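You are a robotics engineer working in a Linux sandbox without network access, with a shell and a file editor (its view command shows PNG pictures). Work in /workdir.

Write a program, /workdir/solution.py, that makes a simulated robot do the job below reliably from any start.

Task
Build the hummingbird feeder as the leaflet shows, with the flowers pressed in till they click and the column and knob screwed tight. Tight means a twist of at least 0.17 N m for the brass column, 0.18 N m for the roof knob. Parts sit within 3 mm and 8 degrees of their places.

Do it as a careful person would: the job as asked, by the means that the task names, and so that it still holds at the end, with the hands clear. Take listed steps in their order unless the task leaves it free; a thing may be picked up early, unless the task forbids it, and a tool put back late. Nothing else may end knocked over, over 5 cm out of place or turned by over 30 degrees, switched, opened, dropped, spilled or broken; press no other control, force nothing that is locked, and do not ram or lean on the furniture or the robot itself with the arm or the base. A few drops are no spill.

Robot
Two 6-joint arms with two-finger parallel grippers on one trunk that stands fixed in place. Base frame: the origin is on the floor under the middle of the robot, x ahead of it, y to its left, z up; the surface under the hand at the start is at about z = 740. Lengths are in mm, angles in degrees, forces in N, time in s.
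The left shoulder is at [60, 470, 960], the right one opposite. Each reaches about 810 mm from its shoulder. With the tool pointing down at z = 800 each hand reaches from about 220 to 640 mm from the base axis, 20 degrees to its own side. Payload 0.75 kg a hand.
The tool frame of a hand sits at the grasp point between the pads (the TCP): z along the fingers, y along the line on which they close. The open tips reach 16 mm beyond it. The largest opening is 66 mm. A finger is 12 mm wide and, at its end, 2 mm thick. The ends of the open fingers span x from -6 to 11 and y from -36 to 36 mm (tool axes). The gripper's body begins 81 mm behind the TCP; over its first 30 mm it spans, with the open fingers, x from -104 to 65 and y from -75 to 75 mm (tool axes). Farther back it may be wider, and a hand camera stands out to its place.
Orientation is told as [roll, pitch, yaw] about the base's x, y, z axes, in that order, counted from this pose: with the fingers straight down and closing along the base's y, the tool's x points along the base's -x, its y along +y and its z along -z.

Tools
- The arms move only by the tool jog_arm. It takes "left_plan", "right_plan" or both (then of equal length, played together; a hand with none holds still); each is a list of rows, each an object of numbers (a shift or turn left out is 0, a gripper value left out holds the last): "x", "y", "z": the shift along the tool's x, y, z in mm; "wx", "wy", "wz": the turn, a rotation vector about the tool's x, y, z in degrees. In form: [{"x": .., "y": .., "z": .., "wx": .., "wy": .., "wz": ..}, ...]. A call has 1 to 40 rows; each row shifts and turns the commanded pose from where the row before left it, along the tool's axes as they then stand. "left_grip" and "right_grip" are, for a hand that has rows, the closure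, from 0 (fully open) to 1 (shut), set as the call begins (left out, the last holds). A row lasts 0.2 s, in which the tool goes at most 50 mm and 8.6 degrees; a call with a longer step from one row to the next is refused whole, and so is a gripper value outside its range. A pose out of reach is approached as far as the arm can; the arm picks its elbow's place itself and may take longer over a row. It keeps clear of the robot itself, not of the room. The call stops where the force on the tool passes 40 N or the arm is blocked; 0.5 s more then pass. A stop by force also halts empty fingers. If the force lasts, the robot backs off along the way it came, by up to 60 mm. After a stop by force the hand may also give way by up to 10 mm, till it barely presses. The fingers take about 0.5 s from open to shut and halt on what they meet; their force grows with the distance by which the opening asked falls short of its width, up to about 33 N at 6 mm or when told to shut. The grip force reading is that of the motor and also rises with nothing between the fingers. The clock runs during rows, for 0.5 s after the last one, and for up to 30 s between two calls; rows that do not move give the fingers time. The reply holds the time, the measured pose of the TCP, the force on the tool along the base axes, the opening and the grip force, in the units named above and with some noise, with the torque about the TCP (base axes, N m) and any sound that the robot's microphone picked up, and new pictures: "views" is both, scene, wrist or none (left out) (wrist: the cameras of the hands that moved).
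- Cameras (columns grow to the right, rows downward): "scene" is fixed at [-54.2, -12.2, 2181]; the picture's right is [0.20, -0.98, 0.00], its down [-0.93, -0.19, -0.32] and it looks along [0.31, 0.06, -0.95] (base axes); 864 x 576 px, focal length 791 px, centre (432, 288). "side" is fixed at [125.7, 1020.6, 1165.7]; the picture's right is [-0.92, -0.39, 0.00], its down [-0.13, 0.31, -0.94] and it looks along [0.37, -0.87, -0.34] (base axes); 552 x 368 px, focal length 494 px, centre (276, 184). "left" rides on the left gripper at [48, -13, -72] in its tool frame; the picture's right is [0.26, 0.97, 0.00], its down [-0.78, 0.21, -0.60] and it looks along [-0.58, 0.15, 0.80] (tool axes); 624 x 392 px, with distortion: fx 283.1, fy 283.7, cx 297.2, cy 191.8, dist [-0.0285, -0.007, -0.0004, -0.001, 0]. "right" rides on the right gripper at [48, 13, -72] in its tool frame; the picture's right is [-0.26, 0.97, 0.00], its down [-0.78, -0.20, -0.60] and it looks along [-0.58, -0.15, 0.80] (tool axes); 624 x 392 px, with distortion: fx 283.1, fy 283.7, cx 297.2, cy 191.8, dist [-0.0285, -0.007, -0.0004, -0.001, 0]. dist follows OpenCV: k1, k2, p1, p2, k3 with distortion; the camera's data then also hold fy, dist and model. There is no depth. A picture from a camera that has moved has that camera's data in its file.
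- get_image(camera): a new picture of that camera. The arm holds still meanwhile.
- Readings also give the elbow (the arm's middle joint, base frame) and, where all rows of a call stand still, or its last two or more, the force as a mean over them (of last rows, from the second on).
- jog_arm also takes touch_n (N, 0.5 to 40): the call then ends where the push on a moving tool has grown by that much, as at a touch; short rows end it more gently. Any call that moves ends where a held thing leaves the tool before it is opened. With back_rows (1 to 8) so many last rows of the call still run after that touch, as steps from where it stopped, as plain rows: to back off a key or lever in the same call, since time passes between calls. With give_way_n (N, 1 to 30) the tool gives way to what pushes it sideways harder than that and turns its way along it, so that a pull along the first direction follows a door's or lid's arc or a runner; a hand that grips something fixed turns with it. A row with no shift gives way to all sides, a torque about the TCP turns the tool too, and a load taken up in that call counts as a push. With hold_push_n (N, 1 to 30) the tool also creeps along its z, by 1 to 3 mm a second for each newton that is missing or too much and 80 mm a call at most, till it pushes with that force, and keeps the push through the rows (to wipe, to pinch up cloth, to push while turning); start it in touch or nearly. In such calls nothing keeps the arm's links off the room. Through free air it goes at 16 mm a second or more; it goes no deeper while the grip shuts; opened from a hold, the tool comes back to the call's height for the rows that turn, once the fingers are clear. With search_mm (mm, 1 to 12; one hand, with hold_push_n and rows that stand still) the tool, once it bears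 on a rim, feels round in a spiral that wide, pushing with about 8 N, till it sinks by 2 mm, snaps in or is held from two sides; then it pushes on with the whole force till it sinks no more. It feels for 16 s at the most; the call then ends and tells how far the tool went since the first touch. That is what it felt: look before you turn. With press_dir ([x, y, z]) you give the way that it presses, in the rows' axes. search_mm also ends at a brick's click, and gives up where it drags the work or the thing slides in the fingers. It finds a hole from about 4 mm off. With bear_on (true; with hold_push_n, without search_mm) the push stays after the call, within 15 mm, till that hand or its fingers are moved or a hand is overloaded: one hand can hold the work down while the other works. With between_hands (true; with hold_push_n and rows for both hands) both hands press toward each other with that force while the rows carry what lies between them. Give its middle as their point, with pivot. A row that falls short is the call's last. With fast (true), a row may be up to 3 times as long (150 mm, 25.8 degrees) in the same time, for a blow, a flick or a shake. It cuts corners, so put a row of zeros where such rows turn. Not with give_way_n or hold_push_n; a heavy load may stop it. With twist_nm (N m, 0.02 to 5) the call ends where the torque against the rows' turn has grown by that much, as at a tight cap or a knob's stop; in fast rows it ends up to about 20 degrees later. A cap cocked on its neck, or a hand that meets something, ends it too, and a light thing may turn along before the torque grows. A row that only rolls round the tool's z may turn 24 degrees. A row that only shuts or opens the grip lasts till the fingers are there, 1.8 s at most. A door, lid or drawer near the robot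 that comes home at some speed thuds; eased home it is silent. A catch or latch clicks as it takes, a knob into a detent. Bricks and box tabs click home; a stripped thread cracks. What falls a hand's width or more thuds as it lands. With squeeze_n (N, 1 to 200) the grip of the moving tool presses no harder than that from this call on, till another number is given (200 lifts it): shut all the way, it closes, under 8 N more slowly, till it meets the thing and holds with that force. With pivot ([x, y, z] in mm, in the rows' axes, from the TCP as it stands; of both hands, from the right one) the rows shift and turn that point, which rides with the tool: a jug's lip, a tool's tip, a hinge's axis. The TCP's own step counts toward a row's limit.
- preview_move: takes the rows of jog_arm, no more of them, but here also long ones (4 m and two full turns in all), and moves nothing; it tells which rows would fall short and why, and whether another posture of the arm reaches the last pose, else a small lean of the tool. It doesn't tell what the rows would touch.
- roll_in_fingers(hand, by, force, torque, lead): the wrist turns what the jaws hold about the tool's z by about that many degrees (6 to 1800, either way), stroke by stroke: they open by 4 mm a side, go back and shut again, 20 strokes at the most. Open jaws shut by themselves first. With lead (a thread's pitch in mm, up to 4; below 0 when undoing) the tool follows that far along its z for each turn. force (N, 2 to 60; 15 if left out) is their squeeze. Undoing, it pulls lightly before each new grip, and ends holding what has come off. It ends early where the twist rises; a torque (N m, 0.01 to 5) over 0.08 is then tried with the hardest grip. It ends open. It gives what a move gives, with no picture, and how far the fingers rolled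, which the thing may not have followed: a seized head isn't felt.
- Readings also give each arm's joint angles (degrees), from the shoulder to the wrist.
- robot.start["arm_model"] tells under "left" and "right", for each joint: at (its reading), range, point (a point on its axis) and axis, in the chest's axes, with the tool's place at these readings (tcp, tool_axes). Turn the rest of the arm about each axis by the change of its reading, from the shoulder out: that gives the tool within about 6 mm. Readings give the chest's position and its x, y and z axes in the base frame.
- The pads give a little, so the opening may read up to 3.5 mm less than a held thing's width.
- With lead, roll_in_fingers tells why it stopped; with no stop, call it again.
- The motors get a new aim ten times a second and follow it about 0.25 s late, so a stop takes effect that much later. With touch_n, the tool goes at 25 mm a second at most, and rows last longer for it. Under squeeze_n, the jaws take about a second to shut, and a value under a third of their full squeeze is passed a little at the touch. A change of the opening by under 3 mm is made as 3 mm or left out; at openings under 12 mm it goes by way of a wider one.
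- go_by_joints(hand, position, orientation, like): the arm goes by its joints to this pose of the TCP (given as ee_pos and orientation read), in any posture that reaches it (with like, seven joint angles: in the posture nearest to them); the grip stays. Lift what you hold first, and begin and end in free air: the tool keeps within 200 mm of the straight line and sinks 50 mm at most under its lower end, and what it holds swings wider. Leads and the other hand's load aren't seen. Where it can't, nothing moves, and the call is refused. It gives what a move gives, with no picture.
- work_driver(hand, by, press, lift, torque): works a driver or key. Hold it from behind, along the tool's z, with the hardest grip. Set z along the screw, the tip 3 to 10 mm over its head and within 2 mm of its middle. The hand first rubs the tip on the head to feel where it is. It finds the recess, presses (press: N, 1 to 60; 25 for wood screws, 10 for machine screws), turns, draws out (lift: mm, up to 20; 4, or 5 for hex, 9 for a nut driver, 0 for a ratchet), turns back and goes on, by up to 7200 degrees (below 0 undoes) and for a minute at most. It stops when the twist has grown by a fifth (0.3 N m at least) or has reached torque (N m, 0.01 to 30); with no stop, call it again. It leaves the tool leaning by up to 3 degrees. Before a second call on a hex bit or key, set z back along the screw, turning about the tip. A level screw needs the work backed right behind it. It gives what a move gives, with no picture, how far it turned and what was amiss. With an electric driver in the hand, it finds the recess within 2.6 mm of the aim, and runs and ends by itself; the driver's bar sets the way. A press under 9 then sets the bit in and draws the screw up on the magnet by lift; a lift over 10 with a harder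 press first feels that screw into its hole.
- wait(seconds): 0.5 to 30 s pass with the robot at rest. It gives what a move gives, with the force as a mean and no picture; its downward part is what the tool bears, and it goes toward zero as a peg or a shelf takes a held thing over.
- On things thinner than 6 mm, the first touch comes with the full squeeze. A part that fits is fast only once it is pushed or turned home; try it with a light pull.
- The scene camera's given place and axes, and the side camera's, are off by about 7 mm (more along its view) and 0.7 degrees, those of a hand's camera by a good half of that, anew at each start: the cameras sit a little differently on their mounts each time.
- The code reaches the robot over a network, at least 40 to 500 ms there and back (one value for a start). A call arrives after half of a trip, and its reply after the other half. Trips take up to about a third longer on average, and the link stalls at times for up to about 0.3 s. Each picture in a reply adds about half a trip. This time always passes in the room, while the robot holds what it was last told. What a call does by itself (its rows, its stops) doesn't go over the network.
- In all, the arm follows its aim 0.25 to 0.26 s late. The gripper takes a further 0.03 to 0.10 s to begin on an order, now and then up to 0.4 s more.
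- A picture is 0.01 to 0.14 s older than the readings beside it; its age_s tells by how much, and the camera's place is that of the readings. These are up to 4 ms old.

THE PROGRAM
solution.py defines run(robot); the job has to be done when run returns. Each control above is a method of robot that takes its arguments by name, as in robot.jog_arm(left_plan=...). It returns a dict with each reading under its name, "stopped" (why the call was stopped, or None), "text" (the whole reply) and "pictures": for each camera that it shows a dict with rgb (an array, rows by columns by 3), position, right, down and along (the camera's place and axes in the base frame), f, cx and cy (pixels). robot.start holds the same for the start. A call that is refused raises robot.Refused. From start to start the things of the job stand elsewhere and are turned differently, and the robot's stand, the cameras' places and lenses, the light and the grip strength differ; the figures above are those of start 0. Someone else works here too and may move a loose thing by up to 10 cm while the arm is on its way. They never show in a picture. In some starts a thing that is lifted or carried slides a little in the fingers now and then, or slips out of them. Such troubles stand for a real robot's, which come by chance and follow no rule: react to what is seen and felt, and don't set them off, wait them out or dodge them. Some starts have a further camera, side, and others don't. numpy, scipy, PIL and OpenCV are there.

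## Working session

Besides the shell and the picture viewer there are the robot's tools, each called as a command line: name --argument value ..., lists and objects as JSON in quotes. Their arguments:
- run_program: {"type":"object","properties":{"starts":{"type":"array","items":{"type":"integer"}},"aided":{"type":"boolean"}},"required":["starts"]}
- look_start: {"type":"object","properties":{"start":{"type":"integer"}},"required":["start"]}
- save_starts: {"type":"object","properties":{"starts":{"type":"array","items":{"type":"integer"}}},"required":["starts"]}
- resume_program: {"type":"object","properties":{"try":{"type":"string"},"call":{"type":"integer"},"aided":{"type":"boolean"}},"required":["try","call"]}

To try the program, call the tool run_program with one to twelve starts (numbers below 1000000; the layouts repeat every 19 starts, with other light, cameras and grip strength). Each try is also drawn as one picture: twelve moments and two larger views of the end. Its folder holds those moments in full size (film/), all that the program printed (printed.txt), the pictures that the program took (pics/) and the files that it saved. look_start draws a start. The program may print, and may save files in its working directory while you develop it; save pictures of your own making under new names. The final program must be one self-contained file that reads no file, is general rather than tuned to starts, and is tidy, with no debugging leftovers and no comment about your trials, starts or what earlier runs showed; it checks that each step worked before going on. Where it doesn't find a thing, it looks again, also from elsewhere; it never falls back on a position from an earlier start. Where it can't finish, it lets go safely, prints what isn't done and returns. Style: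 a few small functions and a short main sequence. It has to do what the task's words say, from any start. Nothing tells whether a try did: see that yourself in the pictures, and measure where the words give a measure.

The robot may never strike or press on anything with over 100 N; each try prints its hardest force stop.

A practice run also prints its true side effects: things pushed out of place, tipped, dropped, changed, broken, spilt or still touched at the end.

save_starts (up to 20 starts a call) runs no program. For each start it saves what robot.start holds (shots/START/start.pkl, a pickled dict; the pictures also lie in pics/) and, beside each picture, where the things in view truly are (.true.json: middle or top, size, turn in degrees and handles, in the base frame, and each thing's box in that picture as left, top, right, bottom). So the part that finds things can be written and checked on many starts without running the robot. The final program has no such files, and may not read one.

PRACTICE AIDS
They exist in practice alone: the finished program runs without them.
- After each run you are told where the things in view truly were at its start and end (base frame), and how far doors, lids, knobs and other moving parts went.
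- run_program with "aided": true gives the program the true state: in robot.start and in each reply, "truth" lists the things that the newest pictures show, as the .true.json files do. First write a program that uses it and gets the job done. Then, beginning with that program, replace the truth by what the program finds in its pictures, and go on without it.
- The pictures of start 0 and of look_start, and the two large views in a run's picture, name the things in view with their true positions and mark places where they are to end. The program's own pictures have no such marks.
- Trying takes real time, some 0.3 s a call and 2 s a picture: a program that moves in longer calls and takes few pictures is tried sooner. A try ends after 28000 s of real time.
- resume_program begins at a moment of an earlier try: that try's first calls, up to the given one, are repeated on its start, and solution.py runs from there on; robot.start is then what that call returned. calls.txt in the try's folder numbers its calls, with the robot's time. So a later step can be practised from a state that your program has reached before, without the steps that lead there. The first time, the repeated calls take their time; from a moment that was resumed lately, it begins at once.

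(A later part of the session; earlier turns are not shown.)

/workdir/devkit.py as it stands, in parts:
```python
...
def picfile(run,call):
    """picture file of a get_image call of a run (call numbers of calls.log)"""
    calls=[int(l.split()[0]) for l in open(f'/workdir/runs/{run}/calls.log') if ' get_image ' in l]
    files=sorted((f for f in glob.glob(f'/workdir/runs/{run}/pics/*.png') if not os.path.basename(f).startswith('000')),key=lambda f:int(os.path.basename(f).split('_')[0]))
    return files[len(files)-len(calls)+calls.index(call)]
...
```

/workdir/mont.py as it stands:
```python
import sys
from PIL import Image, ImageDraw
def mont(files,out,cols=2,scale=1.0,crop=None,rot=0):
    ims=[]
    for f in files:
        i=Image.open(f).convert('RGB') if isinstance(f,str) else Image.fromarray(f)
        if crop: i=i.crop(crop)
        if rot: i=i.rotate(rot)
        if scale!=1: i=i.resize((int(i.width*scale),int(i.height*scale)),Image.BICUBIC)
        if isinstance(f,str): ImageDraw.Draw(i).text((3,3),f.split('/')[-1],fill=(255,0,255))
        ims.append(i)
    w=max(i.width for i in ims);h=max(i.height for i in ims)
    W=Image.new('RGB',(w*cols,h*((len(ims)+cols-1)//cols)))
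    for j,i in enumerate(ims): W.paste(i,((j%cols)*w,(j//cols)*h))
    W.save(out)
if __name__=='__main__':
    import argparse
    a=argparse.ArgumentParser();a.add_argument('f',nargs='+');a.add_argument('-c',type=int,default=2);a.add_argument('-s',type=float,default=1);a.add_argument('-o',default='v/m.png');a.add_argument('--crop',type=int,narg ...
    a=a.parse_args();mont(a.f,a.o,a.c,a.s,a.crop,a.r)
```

```bash
cd /workdir && cat src/g_steps.py src/h_build.py
```

```text
from f_job import *  # BUILD


# ---------------------------------------------------------------- handling parts

def nearest(poses, T):
    """The pose that is turned most like T."""
    return min(poses, key=lambda other: norm((other - T)[:3, :3]))


def gripped_facet(part, T):
    return max(facets(part.kind, part.pose), key=lambda F: F[:3, 1] @ T[:3, 1])


def look_closely(job, arm, part):
    view, kind = arm.look(), part.kind
    if part in job.built:
        return job.track([view])
    score, T = refit(kind, part.pose, pose(part.middle()), view, (0, 1), [4, 4, .7, .5, .5, 5])
    print('  seen', twist(inv(part.pose) @ T), round(score, 2), round(colour_match(kind, T, [view]), 2))  # DEV
    if score < .45 or colour_match(kind, T, [view]) < .12:
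        raise Trouble(f'the {kind.name} is not where it was')
    part.pose = T


def reach_for(job, arm, part, T):
    """Looks at a part from close by, and brings the open fingers round it, at about the pose T; gives that pose as corrected."""
    job.busy, grasp = part, inv(gripped_facet(part, T)) @ T
    back = next((back for back in (65, 50, 40) if strain(arm, T @ lift(-back)) < np.inf), 30)
    job.park(arm.other)
    job.travel(arm, T @ lift(-back), opening=OPEN)
    look_closely(job, arm, part)
    T = gripped_facet(part, T) @ grasp
    roomy = part.kind.small and Room(job, arm, but=part).gap(apply(T, fingers(part.width + 20))) > 8
    job.failed.append(T)
    arm.move(T @ lift(-25), opening=part.width + (20 if roomy else 9))
    arm.settle(T @ lift(-25), 1.2, 4)
    arm.move(T @ lift(-14), step=6)
    arm.settle(T @ lift(-14), 1.5, 4)
    arm.move(T, step=5)
    if norm(arm.settle(T, height=1.5)) > 6:
        raise Trouble(f'something keeps the fingers from the {part.kind.name}')
    return T


def take_hold(job, arm, part, T):
    """Grips a part; gives its pose in the tool's frame, as it was meant to be."""
    T = reach_for(job, arm, part, T)
    arm.grip(0)
    print('  gripped', arm.width, arm.miss(T)[:3])  # DEV
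    hold = inv(T) @ part.pose
    arm.load, arm.hold, arm.clicks = part, untwist(twist(inv(arm.tool()) @ T) * [1, 0, 1, 0, 1, 0]) @ hold, 0
    check_width(arm)
    job.failed.pop()
    return hold


def check_width(arm):
    if not -5.5 < arm.width - arm.load.width < 3.5:
        raise Trouble(f'the {arm.load.kind.name} is not in the fingers')


def check_hold(arm, least=.28):
    """Looks at how the load sits in the fingers; gives that view."""
    check_width(arm)
    view, pad = arm.look(), arm.tool() @ PAD
    score, T = refit(arm.load.kind, arm.tool() @ arm.hold, pad, view, (0, 2), [2, .6, 2, .5, 3, .5], tips=range(-32, 33, 8))
    print('  hold', twist(inv(pad) @ T @ inv(arm.hold) @ PAD), round(score, 2), arm.width)  # DEV
    if score < least:
        raise Trouble(f'the {arm.load.kind.name} has shifted in the fingers')
    arm.hold = inv(arm.tool()) @ T
    return view


def withdraw(arm):
    arm.move(arm.tool() @ lift(-min(45, arm.reach_left(arm.tool()) * 1.8)), step=15)
    arm.grip(OPEN)


def release(arm):
    """Opens the fingers a little, and draws them back."""
    arm.load.pose, arm.load = arm.tool() @ arm.hold, None
    arm.grip(arm.width + 11)
    withdraw(arm)


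def peck(arm, T, depth):
    """Sets the load down lightly at T; gives the height at which it came to rest. If it didn't sink this deep, it is raised again."""
    arm.settle(lift(4) @ T, .6, tries=4)
    hover = arm.aim
    arm.move(lift(-2) @ T, step=2)
    heights = [arm.miss(T)[2]]
    log = [arm.miss(T)[:3].round(1)]  # DEV
    while heights[-1] > -depth and (len(heights) < 4 or heights[-2] - heights[-1] > .7) and arm.force()[2] < 14:
        arm.press(2.5)
        heights.append(arm.miss(T)[2])
        log.append(arm.miss(T)[:3].round(1))  # DEV
    print('   peck', *log, arm.force())  # DEV
    check_width(arm)
    if heights[-1] > -depth:
        arm.steer(hover + arm.yielding(4 * UP))
    return heights[-1]


def feel_in(arm, T, depth):
    """Pecks round T in a spiral; tells whether the load went in."""
    arm.move(lift(6) @ T, step=4)
    rise = 0
    for k in range(10):
        height = peck(arm, pose(.5 * k ** .5 * spin('z', 137.5 * k)[:3, 0] + rise * UP) @ T, depth)
        rise += max(0, height)
        if height <= -depth or rise > 8:
            break
    return height <= -depth


def set_down(job, arm, goal):
    """Puts the load on the table."""
    part = arm.load
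    job.travel(arm, lift(35) @ goal @ inv(arm.hold))
    check_hold(arm, least=0)
    T = goal @ inv(arm.hold)
    arm.settle(lift(8) @ T, 1.2, 3)
    for height in (2, -1, -4):
        arm.move(lift(height) @ T, step=2)
        if arm.miss(T)[2] > height + 2:
            break
    print('  set down', arm.miss(T), arm.force())  # DEV
    release(arm)
    part.pose = lift(goal[2, 3] - part.pose[2, 3]) @ part.pose


def put_aside(job, arm):
    """Puts the load down on a free place, or back where it was."""
    kind, room = arm.load.kind, Room(job, arm)
    places = [T for tilt in {0, kind.lying} for T in free_places(job, arm.load, tilt, 20 if tilt else 360)]
    goals = [arm.load.pose] + [goal for T in places for goal in turned(T, 12)]
    set_down(job, arm, min(goals, key=lambda goal: room.hardship(goal @ inv(arm.hold), arm.width + 10, 35)))


def pick_up(job, part, goals, above):
    """Lifts a part; gives the arm, where to bring it, and whether that is one of the goals."""
    arm, T, end, final = plan(job, part, goals, above)
    goal = end @ take_hold(job, arm, part, T)
    arm.move(lift(45) @ arm.tool())
    check_width(arm)
    return arm, goal, final


def pull_free(job, part):
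    """Slides the lying column by its stud away from anything that leaves no room for a finger."""
    room = Room(job, job.arms[0], but=part)
    if room.gap(apply(part.pose, [part.grip * UP])) > 21:
        return
    shift = max(ring(30, 0, 12), key=lambda shift: sum(room.gap(part.points() + share * shift) for share in (.3, .6, 1)))
    print('  pull free', room.gap(apply(part.pose, [part.grip * UP])), shift)  # DEV
    part.by_stud = True
    try:
        arm, T, _, _ = plan(job, part, facets(COLUMN, part.pose), 10)
        take_hold(job, arm, part, T)
        T = pose(shift) @ arm.tool()
        arm.move(T, step=3)
        arm.settle(T, 3, 3, tries=3)
        release(arm)
    finally:
        part.by_stud = False


def fetch(job, part, goals, above):
    """Takes a part so that it can be brought to one of the goals; gives the arm and that goal."""
    if part.kind is COLUMN and lean(part.pose) > 45:
        pull_free(job, part)
    for _ in range(5):
        upturned = part.upturned
        arm, goal, final = pick_up(job, part, sum(rests(job, part, [100]), []) if upturned else goals, 35 if upturned else above)
        if final and not upturned:
            return arm, goal
        set_down(job, arm, goal)
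        if upturned:
            job.find(part)
    raise Trouble(f'the {part.kind.name} does not come to hand')


def insert(job, part, base, seats, entries, depth):
    """Brings a part over one of some seats on a part of the feeder, and gets it in this deep at each height where they meet.

    Gives the arm and the seat.
    """
    if job.engaged(part.pose):
        arm, T, _, _ = plan(job, part, [part.pose], 10)
        take_hold(job, arm, part, T)
        return arm, nearest(seats, inv(base.pose) @ part.pose)
    arm, goal = fetch(job, part, [lift(8) @ base.pose @ seat for seat in seats], entries[-1] + 28)
    seat = nearest(seats, inv(base.pose) @ goal)
    job.slot = [inv(job.foot.pose) @ base.pose @ lift(height) @ seat for height in [*range(0, entries[-1] - 4, 5), entries[-1]]]
    job.travel(arm, lift(entries[-1] + 36) @ base.pose @ seat @ inv(arm.hold))
    for _ in range(3):
        views = [check_hold(arm)] + job.watch(arm.other, (base.pose @ seat)[:3, 3] + (entries[-1] + 10) * UP)
        job.shots = views  # DEV
        job.track(views)
        seat = nearest(seats, inv(base.pose) @ arm.tool() @ arm.hold)
        T = base.pose @ seat @ inv(arm.hold)
        arm.settle(lift(entries[-1] + 28) @ T, 1.2, 4)
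        if all(feel_in(arm, lift(entry) @ T, depth) for entry in entries):
            return arm, seat
        arm.move(lift(entries[-1] + 36) @ T, step=5)
    raise Trouble(f'the {part.kind.name} does not go in')


def drag(arm, goal):
    """Slides the heavy foot over the table, taking about half of its weight."""
    start = arm.tool()
    for _ in range(12):
        if arm.force()[2] < -8 or arm.miss(start)[2] > 2:
            break
        arm.push(4 * UP)
    for _ in range(40):
        miss = -arm.miss(goal @ inv(arm.hold))
        print('   drag', miss.round(1), arm.force(), arm.width)  # DEV
        if norm(miss[:2]) < 4 and abs(miss[5]) < 3:
            break
        share = min(.8, 25 / norm(miss[:2]), 12 / abs(miss[5]))
        arm.push([*miss[:2] * share, min(0, miss[2] + 2) / 2], miss[5] * share * UP, step=4)
    arm.slack = np.zeros(6)
    arm.push(arm.tool()[:3, 3] - arm.tool(arm.aim)[:3, 3] + 5 * UP, step=5)
from g_steps import *  # BUILD


# ---------------------------------------------------------------- the steps of the leaflet

PITCH = 1.25
TIGHT = .36  # N m as read, of which the wrist's friction takes a part


def look_round(job):
    for offset in (0, 20, -15):
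        views = job.survey(offset)
        if calibrate(job.arms, views) and job.take_stock(views):
            job.views = views  # DEV
            return
    raise Trouble('not all parts were found')


def place_foot(job):
    """Clears a site at which a hand can screw from straight above, and slides the foot there."""
    foot = job.foot
    if not job.on_site():
        job.site = building_site(job)
    for part in job.loose:
        if leeway(job, part.kind, part.middle()[:2], job.site[None]) < 0:
            goals = sum(rests(job, part, [part.kind.lying * (lean(part.pose) > 25)]), [])
            set_down(job, *fetch(job, part, goals, 35))
    for _ in range(4):
        if job.on_site():
            return
        arm, T, end, _ = plan(job, foot, facets(FOOT, pose([*job.site, TABLE], 45 * UP)), 10, lambda tilts: abs(tilts - 30))
        drag(arm, end @ take_hold(job, arm, foot, T))
        release(arm)
        job.track([arm.look()] + job.look_at(arm.other, apply(foot.pose, 130 * UP), 120, [40]), reach=30)
    raise Trouble('the foot is not at its site')


def put_on(job, kind, level, entries=(STUD, POST)):
    """Lowers a part with a hole to its level, past the heights at which it meets a stud or the post."""
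    if len(job.built) == 1 and not job.on_site():
        place_foot(job)
    part = job.next_part(kind)
    arm, seat = insert(job, part, job.foot, turned(lift(level), 4 * (kind.sides == 4)), [round(entry - level) for entry in entries], 3)
    T = job.foot.pose @ seat @ inv(arm.hold)
    T, height = pose([*arm.miss(T)[:2], 0]) @ T, arm.miss(T)[2]
    body = apply(inv(arm.hold), BODY)
    low = max(1, STUD + 6 - level - body[norm(body[:, :2], axis=1) < 20, 2].min(initial=999))
    for height in np.linspace(height, low, 2 + int(abs(height - low) / 25))[1:]:
        arm.move(lift(height) @ T, step=5)
    print('  lowered', round(low), arm.miss(T), arm.force())  # DEV
    release(arm)
    job.add(part, level, [arm.look(), arm.other.look()])


def press_in(job, port):
    """Presses a flower into a port of the cover until it clicks."""
    part, cover = job.next_part(FLOWER), job.built[-1]
    arm, seat = insert(job, part, cover, turned(pose([*port, -7]), 0), [12], 7)
    resting, T = arm.aim, arm.tool()
    try:
        for _ in range(14):
            if not arm.clicks:
                check_width(arm)
                arm.press(3.5)
                print('   press', arm.miss(T)[:3], arm.force())  # DEV
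    finally:
        if arm.clicks:
            job.loose.remove(part)
            job.flowers.append(seat)
            cover.kind = cover.kind.with_flower(port)
    arm.steer(resting)
    release(arm)
    if not arm.clicks:
        raise Trouble('the flower does not click')


def wound_back(arm, part):
    """The tool's pose on a part's axis from which the wrist has half a turn ahead of it."""
    grasps = [F @ part.grasp(0) @ pose([PAD[0, 3], 0, 0]) for F in facets(part.kind, part.pose)]
    return min(grasps, key=lambda T: abs(arm.solve(T, USUAL)[5] + 90))


def tighten(arm):
    """Turns on in small steps with the hardest grip; tells whether it is tight. The whole feeder may turn before TIGHT is read."""
    arm.grip(0)
    twists = [0, 0, 0]
    while len(twists) < 36 and np.mean(twists[-3:]) < TIGHT:
        arm.roll(3)
        twists.append(arm.twist())
    print('   tighten', np.round(twists[3:], 2))  # DEV
    return len(twists) < 36 or np.mean(twists[-6:]) > .75 * TIGHT


def screw_down(job, level):
    """Screws the topmost part down to its level, half a turn at a time, and tightens it."""
    part, snug = job.built[-1], False
    arm = min(job.arms, key=lambda arm: norm(part.pose[:2, 3] - arm.shoulder[:2]))
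    reach_for(job, arm, part, wound_back(arm, part))
    for _ in range(24):
        start, tight = arm.q[5], snug and tighten(arm)
        if not snug:
            arm.grip(0, squeeze=12)
            arm.roll(180, twist_nm=.12)
        print('   stroke', (arm.q[5] - start).round(), (arm.tool() @ lift(8))[:3, 3] - part.pose[:3, 3], arm.width, arm.twist().round(2))  # DEV
        snug = bool(arm.reply['stopped']) or arm.twist() > .15
        part.level = max(level, part.level - PITCH * (arm.q[5] - start) / 360)
        arm.grip(part.width + 11)
        if tight:
            withdraw(arm)
            part.level = level
            return job.check_top([arm.look()] + job.look_at(arm.other, part.middle(), 120, [45, 55]))
        arm.roll(-90 - arm.q[5])
        job.track_turned([arm.look()])
        arm.settle(wound_back(arm, part), 1, 2, tries=4)
    raise Trouble(f'the {part.kind.name} does not get tight')


STEPS = [('foot', place_foot), ('ant moat', put_on, MOAT, 18), ('spacer', put_on, SPACER, 52), ('perch ring', put_on, PERCH, 86),
         ('basin', put_on, BASIN, 106), ('cover', put_on, COVER, 134), *[('flower', press_in, port) for port in PORTS],
         ('column', put_on, COLUMN, 160, [STUD]), ('screwing the column', screw_down, 154), ('roof', put_on, ROOF, 192, [221]),
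         ('knob', put_on, KNOB, 233, [238]), ('screwing the knob', screw_down, 226)]


# ---------------------------------------------------------------- the main sequence

def back_off(job):
    """Takes both hands out of the way, and puts down what they hold."""
    for arm in job.arms:
        if arm.load and (arm.load in job.built or arm.width < arm.load.width - 6 or job.engaged(arm.tool() @ arm.hold)):
            arm.load = None
        if not arm.load:
            arm.grip(min(OPEN, arm.width + 10))
        arm.move(lift(np.clip(TABLE + 290 - arm.tool()[2, 3], 0, 60)) @ arm.tool(), step=10)
        if not arm.load:
            arm.grip(OPEN)
    for arm in job.arms:
        if arm.load:
            job.park(arm.other)
            put_aside(job, arm)


def attempt(job, step, *details):
    """Does a step; after trouble, looks where things are now and tries again."""
    job.slot, loose = [], len(job.loose)
    for tries in range(6):
        try:
            if tries:
                back_off(job)
                job.find_feeder()
                if job.busy in job.loose:
                    job.find(job.busy)
            return step(job, *details)
        except Trouble as trouble:
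            print('Trouble:', trouble)
            print('TROUBLE at call', job.robot.n)  # DEV
            if len(job.loose) < loose:
                return attempt(job, back_off)
    raise Trouble('this step keeps going wrong')


def clear_hands(job):
    for _ in range(4):
        try:
            back_off(job)
            for arm in job.arms:
                job.park(arm)
            return
        except Trouble as trouble:
            print('Trouble:', trouble)


def run(robot):
    job, steps = Job(robot), list(STEPS)
    try:
        look_round(job)
        save(job, 'survey')  # DEV
        while steps:
            attempt(job, *steps[0][1:])
            steps.pop(0)
            save(job, len(STEPS) - len(steps))  # DEV
        print('The feeder is built.')
    except Trouble as trouble:
        print(f'Giving up, as {trouble}. Not done:', ', '.join(step[0] for step in steps))
    clear_hands(job)
```

```bash
cd /workdir && cat devkit.py exp.py dev.py build.py ed.py pk.py t28.py t29.py fn.sh lg.sh pv.py
```

```text
"""dev harness: logging robot wrapper, checkpoints, overlays"""
import sys,pickle,os,time,glob
sys.path.insert(0,'/workdir/src')
import numpy as np,cv2
np.set_printoptions(precision=2,suppress=True,linewidth=220)
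class Logged:
    def __init__(s,robot,n0=0):
        s._r=robot;s.start=robot.start;s.Refused=robot.Refused;s.n=n0;s.f=open('calls.log','w');s.truth=robot.start.get('truth');s.clock=robot.start['clock']
    def note(s,arm,rep):
        if arm.side+'_moment' in rep:
            with open('trace.txt','a') as f: print(s.n,int(arm.side=='left'),*arm.q,*arm.aim,*rep[arm.side+'_wrist_force'],*rep[arm.side+'_moment'],file=f)
    def remarks(s,rep):
        return ' / '.join(l for l in rep['text'].split('\n') if not l.startswith(('left_','right_','clock','chest','left joints','right joints','truth','stops so far')))
    def __getattr__(s,name):
        if name.startswith('_'): raise AttributeError(name)
        def f(**kw):
            s.n+=1;rep=getattr(s._r,name)(**kw);s.clock=rep.get('clock',s.clock)
            if rep.get('truth'): s.truth=rep['truth']
            h=kw.get('hand') or kw.get('camera') or ('left' if 'left_plan' in kw else 'right')
            k={a:(len(b) if a.endswith('_plan') else b) for a,b in kw.items()}
            print(s.n,round(s.clock,1),name,k,'|',*[rep.get(h+x) for x in('_ee_pos','_orientation','_wrist_force','_moment','_width','_finger_force')],'|',rep.get('stopped'),s.remarks(rep),file=s.f,flush=True)
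            return rep
        return f
def save(job,name):
    r=job.robot
    import d_parts as D
    class P(pickle.Pickler):
        def persistent_id(s,o): return 'robot' if o is r else o.name if type(o).__name__=='Kind' and o in D.KINDS else None
    for a in job.arms: a.reply={k:v for k,v in a.reply.items() if k!='pictures'}
    if name!='survey': job.views=None
    P(open(f'state_{name}.pkl','wb')).dump((r.n,job));print('== checkpoint',name,'call',r.n,'t',round(r.clock))
def load(robot,path):
    import d_parts as D
    KN={k.name:k for k in vars(D).values() if isinstance(k,D.Kind)}
    class U(pickle.Unpickler):
        def persistent_load(s,k): return robot if k=='robot' else KN[k]
    n,job=U(open(path,'rb')).load()
    if robot is not None: robot.n=n
    return job
def overlay(view,items,name=None,scale=2):
    from a_geometry import apply
    im=cv2.resize(view.rgb,None,fx=scale,fy=scale,interpolation=cv2.INTER_CUBIC)
    for S,T in items:
        X,U,N=view.outline(S,T,[o for o in items if o[0] is not S])
        for u in U: cv2.circle(im,tuple((((u+.5)*scale-.5)*16).astype(int)),12,(0,255,255),-1,cv2.LINE_AA,4)
    if name: cv2.imwrite(name,im[...,::-1])
    return im
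TN={'feeder foot':'FOOT','ant moat':'MOAT','bamboo spacer':'SPACER','perch ring':'PERCH','nectar basin':'BASIN','feeder cover':'COVER','feeder roof':'ROOF','feeder flower':'FLOWER','brass column':'COLUMN','roof knob':'KNOB'}
def truth_parts(things):
    import d_parts as D
    out=[]
    for t in things:
        if t['name'] in TN:
            k=getattr(D,TN[t['name']]);out.append(D.Part(k,D.pose(t['centre'])@D.spin('z',t['yaw'])@D.spin('y',t['tilt'])@D.lift(-t['size'][2]/2)))
    return out
def layout(n):
    import json
    th={}
    for f in sorted(glob.glob(f'/workdir/shots/{n%19}/pics/*.true.json')):
        for t in json.load(open(f))['things']: th[(t['name'],tuple(t['centre']))]=t
    return list(th.values())
def picfile(run,call):
    """picture file of a get_image call of a run (call numbers of calls.log)"""
    calls=[int(l.split()[0]) for l in open(f'/workdir/runs/{run}/calls.log') if ' get_image ' in l]
    files=sorted((f for f in glob.glob(f'/workdir/runs/{run}/pics/*.png') if not os.path.basename(f).startswith('000')),key=lambda f:int(os.path.basename(f).split('_')[0]))
    return files[len(files)-len(calls)+calls.index(call)]
def reply_at(run,call):
    """q, width of both arms at a call"""
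    q={}
    for l in open(f'/workdir/runs/{run}/trace.txt'):
        v=l.split()
        if int(v[0])<=call: q['left' if v[1]=='1' else 'right']=np.array(v[2:8],float)
    w={}
    for l in open(f'/workdir/runs/{run}/calls.log'):
        if int(l.split()[0])<=call and 'jog_arm' in l:
            w['left' if 'left_plan' in l else 'right']=float(l.split('|')[1].split()[-2])
    return q,w
def view_at(job,run,call):
    import json,b_vision as B,c_arm as C
    f=picfile(run,call);p=json.load(open(f[:-3]+'json'));p['rgb']=cv2.imread(f)[...,::-1].copy()
    q,w=reply_at(run,call)
    for a in job.arms: a.q=q.get(a.side,a.q);a.width=w.get(a.side,a.width)
    arm=job.arms[0 if 'left' in f.split('/')[-1] else 1]
    v=B.View(arm,p)
    v.others=[([B.Lump(c) for piece in B.FINGER for c in B.both_fingers(piece,arm.other.width)]+[B.Lump(C.BODY)],arm.other.tool())]
    return v
from devkit import *
from h_build import *
import h_build,contextlib,traceback
h_build.save=save
def tr(R,name): return [(t['centre'],t['yaw'],t['tilt']) for t in R.truth if name in t['name']]
def quiet(f):
    with open('log.txt','w',buffering=1) as o, contextlib.redirect_stdout(o):
        try: f()
        except Exception: traceback.print_exc(file=o)
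    L=open('log.txt').read().split('\n')
    print(*[l[:110] for l in L if l.startswith(('Trouble','Giving','The feeder')) or 'Error' in l][-8:],sep='\n')
def go_on(robot,path,n=None):
    R=Logged(robot);job=load(R,path)
    for a in job.arms: a.read(robot.start)
    k=path.split('_')[-1][:-4];k=0 if k=='survey' else int(k)
    for i,step in list(enumerate(STEPS))[k:n]:
        attempt(job,*step[1:]);save(job,i+1)
    clear_hands(job)
import sys
sys.path.insert(0,'/workdir')
from exp import *
def run(robot):
    quiet(lambda: h_build.run(Logged(robot)))
"""joins src/ into one file: python build.py [out]"""
import glob,re,sys
text=''
for f in sorted(glob.glob('/workdir/src/[a-h]_*.py')):
    text+=''.join(l for l in open(f) if not re.search(r'# (DEV|BUILD)\s*$',l))
open(sys.argv[1] if len(sys.argv)>1 else '/workdir/final.py','w').write(text)
print(text.count('\n'),'lines')
def sub(f,a,b,n=1):
    s=open('/workdir/src/'+f).read();assert s.count(a)>=1,(f,a);open('/workdir/src/'+f,'w').write(s.replace(a,b) if n==0 else s.replace(a,b,n))
def cut(f,a,b,new=''):
    s=open('/workdir/src/'+f).read();i=s.index(a);j=s.index(b,i) if b else len(s);open('/workdir/src/'+f,'w').write(s[:i]+new+s[j:])
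import re,sys,glob
for r in sorted(glob.glob(f'runs/{sys.argv[1]}*')):
    out='';n=0;part=''
    for l in open(r+'/log.txt'):
        if l.startswith('  plan') :
            part=l.split()[1];m=re.search(r'(left|right) tilt (\S+)',l);tag=f'|{part[:3]}{m[1][0].upper()}{m[2]} '
        if l.startswith('   peck'):
            g=re.findall(r'\[([^\]]*)\]',l);z=float(g[-2].split()[2]);n+=1
            out+=tag;tag=''
            if z<=(-7 if part=='flower' else -3): out+=f'{n} ';n=0
        elif n: out+=f'{n}x ';n=0
        if l.startswith('Trouble'): out+='T '
    print(r[9:],out)
from devkit import *
from h_build import *
ims=[]
for f in sys.argv[1:]:
    job=load(None,f);V=job.shots;arm=V[0].arm
    part=job.built[-1];built=job.built[:-1]
    H=V[0].tool@arm.hold
    print(f,part.kind.name,H[:3,3],job.foot.pose[:3,3],round(lean(H),1),bearing(H[:,0])%90,bearing(job.foot.pose[:,0])%90)
    ims.append(np.hstack([overlay(v,[(p.kind.solids,p.pose) for p in built]+[(part.kind.solids,H)],scale=1.5)[:520,150:810] for v in V]))
cv2.imwrite('v/m.png',np.vstack(ims)[...,::-1])
from devkit import *
from h_build import *
for r in ('runs/044_start6','runs/044_start9','runs/044_start13'):
    tr=np.loadtxt(r+'/trace.txt')
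    for k in (3,4,5,6):
        job=load(None,f'{r}/state_{k}.pkl');V=job.shots;arm=V[0].arm
        mine=tr[tr[:,1]==(arm.side=='left')]
        i=np.abs(mine[:,2:8]-V[0].q).sum(1).argmin()
        z=lambda q:(arm.tool(q)-V[0].tool)[:3,3].round(1)
        print(r[9:],k,int(mine[i,0]),'end of travel',z(mine[i,2:8]),'obs1',(V[1].others[0][1]-V[0].tool)[:3,3].round(1),'obs2',(V[2].others[0][1]-V[0].tool)[:3,3].round(1),'aim',z(mine[i,8:14]),(mine[i,8:14]-mine[i,2:8]).round(1),'dq',(arm.solve(V[2].others[0][1])-V[0].q).round(2))
c () 
{ 
    awk -v a=$2 -v b=$3 '$1>=a&&$1<=b' runs/$1/calls.log | sed 's/jog_arm//; s/right_//g; s/left_//g; s/| None//; s/None //g; s/, .squeeze_n.: 200//' | cut -c1-${4:-200}
}
q () 
{ 
    awk -v a=$2 -v b=$3 '$1>=a&&$1<=b{printf "%s %s q:",$1,$2; for(i=3;i<=8;i++) printf " %.0f",$i; printf "  aim:"; for(i=9;i<=14;i++) printf " %.0f",$i; print ""}' runs/$1/trace.txt
}
#!/bin/bash
# lg.sh run [before] : trouble context
grep -v -E "^   (press|stroke|drag)|^  track" runs/$1/log.txt | grep -B${2:-3} -E "^TROUBLE" | cut -c1-${3:-190} | head -${4:-40}
import sys
from devkit import *
from mont import mont
run=sys.argv[1];calls=[int(a) for a in sys.argv[2:]]
mont([picfile(run,c) for c in calls],'v/m.png',2 if len(calls)<5 else 3,1 if len(calls)<5 else .8)
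```

```bash
cd /workdir && for r in runs/044_start*; do echo "== $r"; grep -E "^  site|found feeder|^Trouble|^== checkpoint (1|6|10|11|15) " $r/log.txt | awk '{k=$0; if (k!=p) print; p=k}' | cut -c1-110 | head -24; done | head -220
```

```text
== runs/044_start10
  site [386.53   1.47] -> [388.87  75.  ] [514. 637.] 39.0 room 81.0
== checkpoint 1 call 94 t 212
Trouble: no free way for the left hand
  found feeder [395.96  79.55 740.21] -1.0 0.6
== checkpoint 6 call 603 t 922
== checkpoint 10 call 763 t 1212
== checkpoint 11 call 870 t 1357
== checkpoint 15 call 1249 t 1917
== runs/044_start11
  site [477.23 -81.15] -> [399.99 -75.  ] [642. 521.] 47.0 room 119.0
== checkpoint 1 call 94 t 213
Trouble: the basin is not where it was
  found feeder [402.81 -74.81 740.46] -2.0 0.65
== checkpoint 6 call 416 t 756
== checkpoint 10 call 627 t 1114
== checkpoint 11 call 662 t 1172
== checkpoint 15 call 964 t 1652
== runs/044_start12
  site [501.6   52.22] -> [403.66 105.  ] [501. 670.] 64.0 room 113.0
== checkpoint 1 call 118 t 243
== checkpoint 6 call 327 t 579
Trouble: the left hand was stopped: stopped in row 1 (left hand): the force on the tool passed its limit at 42
  found feeder [403.13 108.06 740.42] 0.0 0.67
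Trouble: the feeder is not where it was
  found feeder [388.03  48.03 740.53] -11.0 0.65
Trouble: the flower does not go in
  found feeder [387.93  47.73 740.66] -1.0 0.62
== checkpoint 10 call 904 t 1553
Trouble: the column is not where it was
  found feeder [387.5   47.87 740.58] 0.0 0.64
Trouble: the left hand was stopped: stopped in row 26 (left hand): the force on the tool passed its limit at 4
  found feeder [388.8   47.05 740.64] 2.0 0.62
Trouble: the left hand was stopped: stopped in row 26 (left hand): the force on the tool passed its limit at 4
  found feeder [387.12  47.38 740.63] -0.0 0.64
Trouble: the left hand was stopped: stopped in row 2 (left hand): the force on the tool passed its limit at 40
Trouble: the left hand was stopped: stopped in row 17 (left hand): the arm was blocked (hand on something outs
  found feeder [374.59  52.02 740.58] 13.0 0.61
Trouble: the right hand was stopped: stopped in row 25 (right hand): the force on the tool passed its limit at
== runs/044_start13
  site [444.63  69.5 ] -> [362.74 130.  ] [455. 672.] 63.0 room 125.0
== checkpoint 1 call 103 t 223
Trouble: the spacer is not where it was
  found feeder [356.09 123.36 740.17] 1.0 0.6
Trouble: the basin does not go in
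  found feeder [357.14 126.85 740.43] 0.0 0.59
Trouble: the basin does not go in
  found feeder [356.38 128.45 740.41] -0.0 0.56
Trouble: the basin does not go in
  found feeder [352.89 130.06 740.38] -1.0 0.56
== checkpoint 6 call 1710 t 2424
Trouble: the flower does not go in
  found feeder [353.58 133.33 740.36] 3.0 0.56
Trouble: the flower does not go in
  found feeder [353.42 133.36 740.27] -1.0 0.55
== checkpoint 10 call 2484 t 3595
Trouble: the right hand was stopped: stopped in row 3 (right hand): the force on the tool passed its limit at 
  found feeder [352.2  133.18 740.14] 1.0 0.56
Trouble: the right hand was stopped: stopped in row 3 (right hand): the force on the tool passed its limit at 
  found feeder [352.43 132.77 740.25] 0.0 0.54
Trouble: something keeps the fingers from the column
Trouble: the right hand was stopped: stopped in row 1 (right hand): the force on the tool passed its limit at 
  found feeder [352.19 132.8  740.22] -0.0 0.55
== checkpoint 11 call 2643 t 3997
== runs/044_start15
  site [516.41 -46.51] -> [382.15 -70.  ] [629. 514.] 111.0 room 79.0
== checkpoint 1 call 164 t 384
== checkpoint 6 call 370 t 788
Trouble: no free way for the left hand
  found feeder [384.7  -65.14 740.64] -0.0 0.59
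== checkpoint 10 call 571 t 1230
== checkpoint 11 call 604 t 1312
== checkpoint 15 call 918 t 1910
== runs/044_start17
  site [516.47 -90.41] -> [ 377.34 -110.  ] [661. 480.] 61.0 room 75.0
Trouble: the feeder is not where it was
  found feeder [ 466.87 -148.56  740.04] 38.0 0.43
  site [ 461.21 -154.05] -> [ 357.34 -115.  ] [656. 463.] 28.0 room 46.0
Trouble: the feeder is not where it was
  found feeder [ 464.66 -155.17  739.94] 39.0 0.4
  site [ 465.07 -156.01] -> [ 357.34 -110.  ] [652. 467.] 52.0 room 46.0
Trouble: the cover is not where it was
  found feeder [ 569.95 -285.57  739.99] 40.0 0.39
Trouble: the feeder is not where it was
  found feeder [ 478.08 -151.06  740.  ] 7.0 0.36
Trouble: the feeder is not where it was
  found feeder [ 570.81 -284.42  740.  ] -16.0 0.42
Trouble: the cover is nowhere to be seen
== runs/044_start18
  site [477.14  -4.76] -> [348.1  95. ] [473. 634.] 47.0 room 112.0
== checkpoint 1 call 96 t 217
== checkpoint 6 call 308 t 536
Trouble: the flower is not in the fingers
  found feeder [349.47  96.88 740.41] -0.0 0.64
== checkpoint 10 call 581 t 1018
== checkpoint 11 call 646 t 1117
== checkpoint 15 call 976 t 1606
== runs/044_start19
  site [536.36  34.1 ] -> [387.37  75.  ] [513. 636.] 56.0 room 81.0
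== checkpoint 1 call 117 t 239
Trouble: the cover does not sit at its place
  found feeder [379.48  66.36 740.09] 0.0 0.56
== checkpoint 6 call 432 t 705
== checkpoint 10 call 599 t 975
== checkpoint 11 call 628 t 1028
== checkpoint 15 call 906 t 1455
== runs/044_start33
  site [460.27  12.24] -> [414.45  95.  ] [516. 667.] 80.0 room 135.0
== checkpoint 1 call 114 t 236
Trouble: the left hand was stopped: stopped in row 5 (left hand): the force on the tool passed its limit at 40
  found feeder [420.97  97.16 739.9 ] -1.0 0.69
== checkpoint 6 call 390 t 674
== checkpoint 10 call 586 t 981
== checkpoint 11 call 620 t 1038
== checkpoint 15 call 914 t 1486
== runs/044_start6
  site [483.5   15.02] -> [332.83  35.  ] [513. 574.] 67.0 room 87.0
== checkpoint 1 call 121 t 312
Trouble: the basin does not go in
  found feeder [336.24  33.76 739.85] 2.0 0.63
== checkpoint 6 call 799 t 1542
== checkpoint 10 call 1013 t 1986
== checkpoint 11 call 1066 t 2082
== checkpoint 15 call 1381 t 2705
== runs/044_start8
  site [506.41  56.22] -> [381.67  60.  ] [521. 620.] 50.0 room 84.0
== checkpoint 1 call 97 t 237
== checkpoint 6 call 452 t 818
Trouble: the flower is not where it was
  found feeder [371.02  57.51 740.03] 0.0 0.66
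== checkpoint 10 call 717 t 1392
== checkpoint 11 call 778 t 1506
Trouble: the feeder is not where it was
  found feeder [364.86  60.39 740.02] -7.0 0.65
Trouble: the right hand was stopped: stopped in row 1 (right hand): the held thing left the tool; the commande
  found feeder [364.67  61.42 740.04] -0.0 0.67
== checkpoint 15 call 1140 t 2191
== runs/044_start9
  site [474.48 -82.18] -> [387.41 -75.  ] [636. 513.] 79.0 room 124.0
== checkpoint 1 call 127 t 261
== checkpoint 6 call 400 t 672
== checkpoint 10 call 576 t 985
== checkpoint 11 call 613 t 1057
Trouble: the roof is not where it was
  found feeder [387.35 -70.65 740.46] -3.0 0.65
== checkpoint 15 call 901 t 1556
```

```bash
cd /workdir && for r in 12 33; do echo "=== $r"; grep -n -m1 -B8 "^TROUBLE" runs/044_start$r/log.txt | cut -c1-220; done; source fn.sh; n=$(grep -m1 "^TROUBLE" runs/044_start12/log.txt | awk '{print $4}'); c 044_start12 $((n-10)) $n 230; n=$(grep -m1 "^TROUBLE" runs/044_start33/log.txt | awk '{print $4}'); c 044_start33 $((n-6)) $n 230
```

```text
=== 12
81-  lowered 1 [-0.08  0.2  -0.22 -0.29  0.13 -0.01] [0.3, 2.4, 5.7]
82-  track [-0.89  0.05  0.22  0.01  0.19 -0.27] other [ 1.11 -0.06 -0.56] hold  top [ 0.2 -0.2  0.7  0.4] [0.49 0.   0.   0.7  0.24 0.81]
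83-  top 0.81 0.17 0.6
84-== checkpoint 6 call 327 t 579
85-  plan flower left tilt 25 final [433.  76. 876.] cost 27 here 22
86-  seen [ 0.66 -0.11 -0.42  0.49  0.68  0.06] 0.72 0.77
87-  jog: left stopped in row 1 (left hand): the force on the tool passed its limit at 42 N (the readings are from after the stop); the commanded pose is now the measured one
88-Trouble: the left hand was stopped: stopped in row 1 (left hand): the force on the tool passed its limit at 42 N (the readings are from after the stop); the commanded pose is now the measured one
89:TROUBLE at call 342
=== 33
27-   drag [-2.9  6.1 -4.2 -1.1 -1.7  8.4] [-6.5, 9.9, -14.9] 11.8
28-   drag [ 1.   3.1 -4.  -1.2 -1.6  1.9] [-6.6, 9.5, -13.9] 11.8
29-  track [-0.14  1.08 -0.3   0.19  0.31  0.28] other [ 0.39 -0.43 -0.59] hold  top [ 0.  -0.  -0.2  0.4] [0.68]
30-== checkpoint 1 call 114 t 236
31-  plan ant moat left tilt 45 final [418.  95. 765.] cost 24 here 9
32-  seen [ 0.24 -0.19 -1.67  0.05 -0.02 -0.37] 0.83 0.31
33-  jog: left stopped in row 5 (left hand): the force on the tool passed its limit at 40 N (the readings are from after the stop); the commanded pose is now the measured one
34-Trouble: the left hand was stopped: stopped in row 5 (left hand): the force on the tool passed its limit at 40 N (the readings are from after the stop); the commanded pose is now the measured one
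35:TROUBLE at call 126
332 592.8  {'plan': 1} | [373.0, -78.3, 786.3] [-1.1, -26.4, -27.9] [-1.1, 3.6, -2.1] [-0.11, -0.09, -0.07] 35.9 0.1  
333 593.6  {'plan': 1} | [372.9, -78.5, 789.1] [-1.1, -26.7, -28.1] [4.5, -10.9, -2.7] [0.13, 0.11, 0.08] 35.9 0.0  
334 594.7  {'plan': 2} | [378.7, -80.4, 787.6] [-1.2, -27.2, -28.0] [-4.6, 8.8, 0.6] [-0.09, -0.07, -0.02] 35.9 0.0  
335 595.9  {'plan': 3} | [383.2, -82.2, 777.4] [-1.2, -26.9, -27.5] [-13.4, 19.8, 8.7] [0.14, -0.07, 0.2] 37.0 3.4  
336 596.8  {'plan': 1} | [383.1, -82.3, 777.5] [-1.1, -26.9, -27.5] [-5.1, 8.2, 6.5] [0.07, 0.0, 0.23] 37.0 3.3  
337 597.6  {'plan': 1} | [383.4, -82.0, 777.2] [-1.1, -26.8, -27.8] [-9.0, 14.1, 8.0] [0.35, -0.05, 0.27] 36.9 2.8  
338 598.5  {'plan': 1} | [383.5, -82.4, 777.2] [-1.5, -27.0, -27.0] [-7.9, 15.4, 6.5] [0.22, 0.08, 0.31] 37.2 4.1  
339 599.3  {'plan': 1} | [383.5, -82.4, 777.1] [-1.4, -27.0, -27.2] [-10.6, 18.4, 8.8] [0.3, 0.03, 0.36] 37.4 5.2  
340 600.2  {'plan': 1} | [383.3, -82.3, 777.0] [-0.9, -27.0, -27.9] [-7.4, 13.5, 5.0] [0.04, 0.04, 0.26] 37.2 4.1  
341 601.0  {'plan': 1} | [383.6, -82.1, 776.9] [-0.9, -26.9, -28.0] [-5.6, 8.5, 8.3] [0.45, -0.03, 0.33] 37.0 4.0  
342 601.9  {'plan': 1, 'grip': 1.0} | [386.5, -77.7, 776.6] [-0.5, -26.4, -27.4] [-2.9, 3.4, 5.6] [0.01, -0.01, 0.05] 26.2 32.9 | stopped in row 1 (left hand): the force on the tool passed its limit at 42 N (the readings are from 
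120 252.7  {'plan': 1} | [309.1, 264.9, 784.1] [-1.4, -45.3, -144.5] [-1.2, 0.0, -0.1] [0.02, -0.06, 0.06] 34.8 0.0  
121 253.6  {'plan': 1} | [309.6, 265.3, 784.1] [-1.7, -45.3, -144.0] [-1.1, 0.0, -1.8] [0.02, 0.13, -0.05] 34.8 0.1  
122 254.3  {'plan': 1} | [312.2, 264.8, 786.0] [-0.9, -44.8, -144.4] [-0.8, 0.4, -2.5] [-0.03, 0.05, -0.02] 34.8 0.1  
123 255.1  {'plan': 1} | [314.7, 263.7, 790.0] [-0.1, -44.3, -144.9] [-0.1, 0.5, -3.4] [-0.04, 0.02, 0.01] 34.8 0.0  
124 256.1  {'plan': 2} | [313.7, 255.1, 789.2] [1.3, -43.8, -145.9] [2.7, 0.5, 3.9] [0.1, 0.16, -0.11] 35.0 0.2  
125 256.8  {'plan': 1} | [312.5, 254.5, 789.0] [1.5, -44.1, -145.8] [6.2, -0.3, 11.2] [0.06, 0.26, -0.08] 34.8 0.0  
126 258.3  {'plan': 5} | [309.3, 252.2, 786.7] [1.4, -44.7, -144.4] [-0.3, -0.2, 1.7] [0.05, -0.12, 0.11] 34.8 0.0 | stopped in row 5 (left hand): the force on the tool passed its limit at 40 N (the readings are from after the sto
```

```bash
cd /workdir && source fn.sh; c 044_start12 327 333 200; q 044_start12 328 342; echo; c 044_start33 114 126 200; q 044_start33 116 126; python pv.py 044_start12 330 2>&1 | tail -1; grep -n get_image runs/044_start12/calls.log | awk -F: '{print $1}' | awk '$1>320 && $1<350' | tr '\n' ' '; grep -n get_image runs/044_start33/calls.log | awk -F: '{print $1}' | awk '$1>110 && $1<140' | tr '\n' ' '
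```

```text
327 579.2 get_image {'camera': 'left'}  | taken
328 585.7  {'plan': 20} | [335.3, -421.2, 1019.0] [1.0, -2.8, 13.7] [5.2, 1.6, 1.5] [0.01, -0.13, 0.0] 65.9 0.1  
329 590.6  {'plan': 21, 'grip': 0.0} | [351.8, -71.0, 821.2] [-0.7, -27.1, -28.4] [0.0, -0.3, 2.4] [0.1, 0.08, 0.06] 65.9 0.0  
330 590.6 get_image {'camera': 'left'}  | taken
331 591.9  {'plan': 2, 'grip': 0.4545454545454546} | [371.4, -72.1, 780.2] [0.2, -26.0, -28.7] [-3.2, 6.7, 1.7] [0.18, -0.01, 0.04] 35.9 0.1  
332 592.8  {'plan': 1} | [373.0, -78.3, 786.3] [-1.1, -26.4, -27.9] [-1.1, 3.6, -2.1] [-0.11, -0.09, -0.07] 35.9 0.1  
333 593.6  {'plan': 1} | [372.9, -78.5, 789.1] [-1.1, -26.7, -28.1] [4.5, -10.9, -2.7] [0.13, 0.11, 0.08] 35.9 0.0  
328 0 q: 9 -16 115 1 78 -5  aim: 10 -16 116 1 78 -4
329 1 q: -67 48 65 22 47 -50  aim: -67 49 66 22 46 -51
331 1 q: -65 55 60 21 46 -48  aim: -65 56 59 21 46 -48
332 1 q: -65 55 58 20 46 -48  aim: -65 54 59 20 46 -48
333 1 q: -65 55 58 21 46 -48  aim: -65 52 59 21 46 -48
334 1 q: -65 56 57 21 46 -48  aim: -65 56 57 21 46 -48
335 1 q: -64 58 55 20 47 -48  aim: -64 58 55 20 46 -48
336 1 q: -64 58 55 20 47 -48  aim: -65 58 55 20 46 -48
337 1 q: -64 58 55 20 47 -47  aim: -64 58 55 21 45 -48
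338 1 q: -64 58 55 20 46 -48  aim: -65 58 55 21 45 -48
339 1 q: -64 58 55 20 46 -48  aim: -64 58 55 21 45 -47
340 1 q: -64 58 55 21 47 -48  aim: -64 58 55 21 45 -47
341 1 q: -64 58 55 20 47 -47  aim: -64 57 55 21 45 -47
342 1 q: -64 58 55 20 47 -48  aim: -64 57 55 21 45 -47

114 236.4 get_image {'camera': 'right'}  | taken
115 240.9  {'plan': 18} | [335.8, -413.7, 1018.3] [1.6, -2.5, 9.8] [2.0, 0.4, -1.0] [0.05, -0.06, 0.04] 66.0 0.1  
116 249.6  {'plan': 40, 'grip': 0.0} | [348.1, 275.7, 902.7] [1.6, -44.0, -145.3] [2.0, 0.0, 2.3] [0.05, 0.13, -0.12] 66.0 0.0  
117 250.7  {'plan': 3, 'grip': 0.0} | [339.2, 278.8, 826.1] [1.4, -43.9, -145.5] [1.3, -0.6, 1.8] [0.01, 0.11, -0.07] 66.0 0.1  
118 250.7 get_image {'camera': 'left'}  | taken
119 251.8  {'plan': 2, 'grip': 0.4696969696969697} | [310.4, 264.9, 783.8] [-1.2, -45.0, -144.6] [1.8, -0.7, 2.2] [0.01, 0.14, -0.09] 34.8 0.1  
120 252.7  {'plan': 1} | [309.1, 264.9, 784.1] [-1.4, -45.3, -144.5] [-1.2, 0.0, -0.1] [0.02, -0.06, 0.06] 34.8 0.0  
121 253.6  {'plan': 1} | [309.6, 265.3, 784.1] [-1.7, -45.3, -144.0] [-1.1, 0.0, -1.8] [0.02, 0.13, -0.05] 34.8 0.1  
122 254.3  {'plan': 1} | [312.2, 264.8, 786.0] [-0.9, -44.8, -144.4] [-0.8, 0.4, -2.5] [-0.03, 0.05, -0.02] 34.8 0.1  
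123 255.1  {'plan': 1} | [314.7, 263.7, 790.0] [-0.1, -44.3, -144.9] [-0.1, 0.5, -3.4] [-0.04, 0.02, 0.01] 34.8 0.0  
124 256.1  {'plan': 2} | [313.7, 255.1, 789.2] [1.3, -43.8, -145.9] [2.7, 0.5, 3.9] [0.1, 0.16, -0.11] 35.0 0.2  
125 256.8  {'plan': 1} | [312.5, 254.5, 789.0] [1.5, -44.1, -145.8] [6.2, -0.3, 11.2] [0.06, 0.26, -0.08] 34.8 0.0  
126 258.3  {'plan': 5} | [309.3, 252.2, 786.7] [1.4, -44.7, -144.4] [-0.3, -0.2, 1.7] [0.05, -0.12, 0.11] 34.8 0.0 | stopped in row 5 (left hand): the force on the tool passed its limit at 40 N (the r
116 1 q: -16 22 103 -34 87 141  aim: -15 31 107 -34 76 148
117 1 q: -16 30 107 -34 76 148  aim: -15 31 107 -34 76 148
119 1 q: -19 35 111 -37 70 150  aim: -19 36 111 -37 69 150
120 1 q: -19 35 111 -37 70 150  aim: -19 35 111 -37 70 150
121 1 q: -19 35 111 -37 70 150  aim: -19 34 111 -37 70 149
122 1 q: -19 34 111 -37 70 150  aim: -19 33 110 -37 69 150
123 1 q: -19 34 111 -37 70 150  aim: -19 33 110 -36 70 150
124 1 q: -20 33 111 -38 69 150  aim: -20 34 112 -38 68 150
125 1 q: -20 33 111 -39 69 150  aim: -20 35 112 -38 68 151
126 1 q: -20 34 112 -40 68 151  aim: -21 37 113 -39 66 152
326 327 330 112 114 118 134 137 
```

```bash
cd /workdir && python - <<'E'
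from devkit import *
from mont import mont
mont([picfile('044_start12',330),picfile('044_start33',118),picfile('044_start33',134),picfile('044_start33',137)],'v/m.png',2,1)
E
cat sw.py | head -40; ls runs/044_start33/film | head -20
```

```text
from exp import *
import time
PATHS={0:'runs/008_start0',7:'runs/024_start7',**{n:f'runs/025_start{n}' for n in(3,5,6,11,14,16,17)}}
def J(n):
    job=load(None,f'/tmp/s{n}/state_survey.pkl')
    for v in job.views: v.lens=np.r_[np.c_[np.diag(v.focal),v.middle],[UP]]
    return job
def istrue(n,k,T):
    import d_parts as DP
    m=apply(T,UP*k.height/2);return any(getattr(DP,TN.get(t['name'],'POST')) is k and norm((m-t['centre'])[:2])<14 and abs(lean(T)-t['tilt'])<20 for t in layout(n))
def crops(views,kind,T,n=6,half=(110,80),scale=4):
    m=apply(T,UP*kind.height/2);ims=[]
    for v in sorted(views,key=lambda v:norm(v.eye-m)):
        u=v.project(m[None])[0]
        if v.sees(m[None])[0] and len(ims)<n:
            im=overlay(v,[(kind.solids,T)],scale=scale);ims.append(cv2.getRectSubPix(im,(2*half[0],2*half[1]),tuple(u*scale)))
    return np.hstack(ims+[ims[0]*0]*(n-len(ims)))[...,::-1]
KN={k.name:k for k in KINDS}
def found(n): return [Part(KN[k],T) for k,T in pickle.load(open(f'/tmp/F{n}.pkl','rb'))]
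def topview(P,F,label=''):
    im=np.zeros((205,620),np.float32);P=P[np.argsort(P[:,2])];i=((640-P[:,0])/2).astype(int);j=((600-P[:,1])/2).astype(int);ok=(i>=0)&(i<205)&(j>=0)&(j<620)
    im[i[ok],j[ok]]=P[ok,2]-TABLE
    im=cv2.applyColorMap(np.clip(im/80*255,0,255).astype(np.uint8),cv2.COLORMAP_TURBO)*(im>0)[...,None].astype(np.uint8)
    for p in F: cv2.polylines(im,[cv2.convexHull((([600,640]-p.points()[:,1::-1])/2).astype(np.int32))],True,(120,120,120))
    cv2.putText(im,label,(3,15),0,.6,(255,255,255));return im
00_0s.png
01_49s.png
02_96s.png
03_177s.png
04_250s.png
05_347s.png
06_541s.png
07_745s.png
08_965s.png
09_1134s.png
10_1327s.png
11_1503s.png
```

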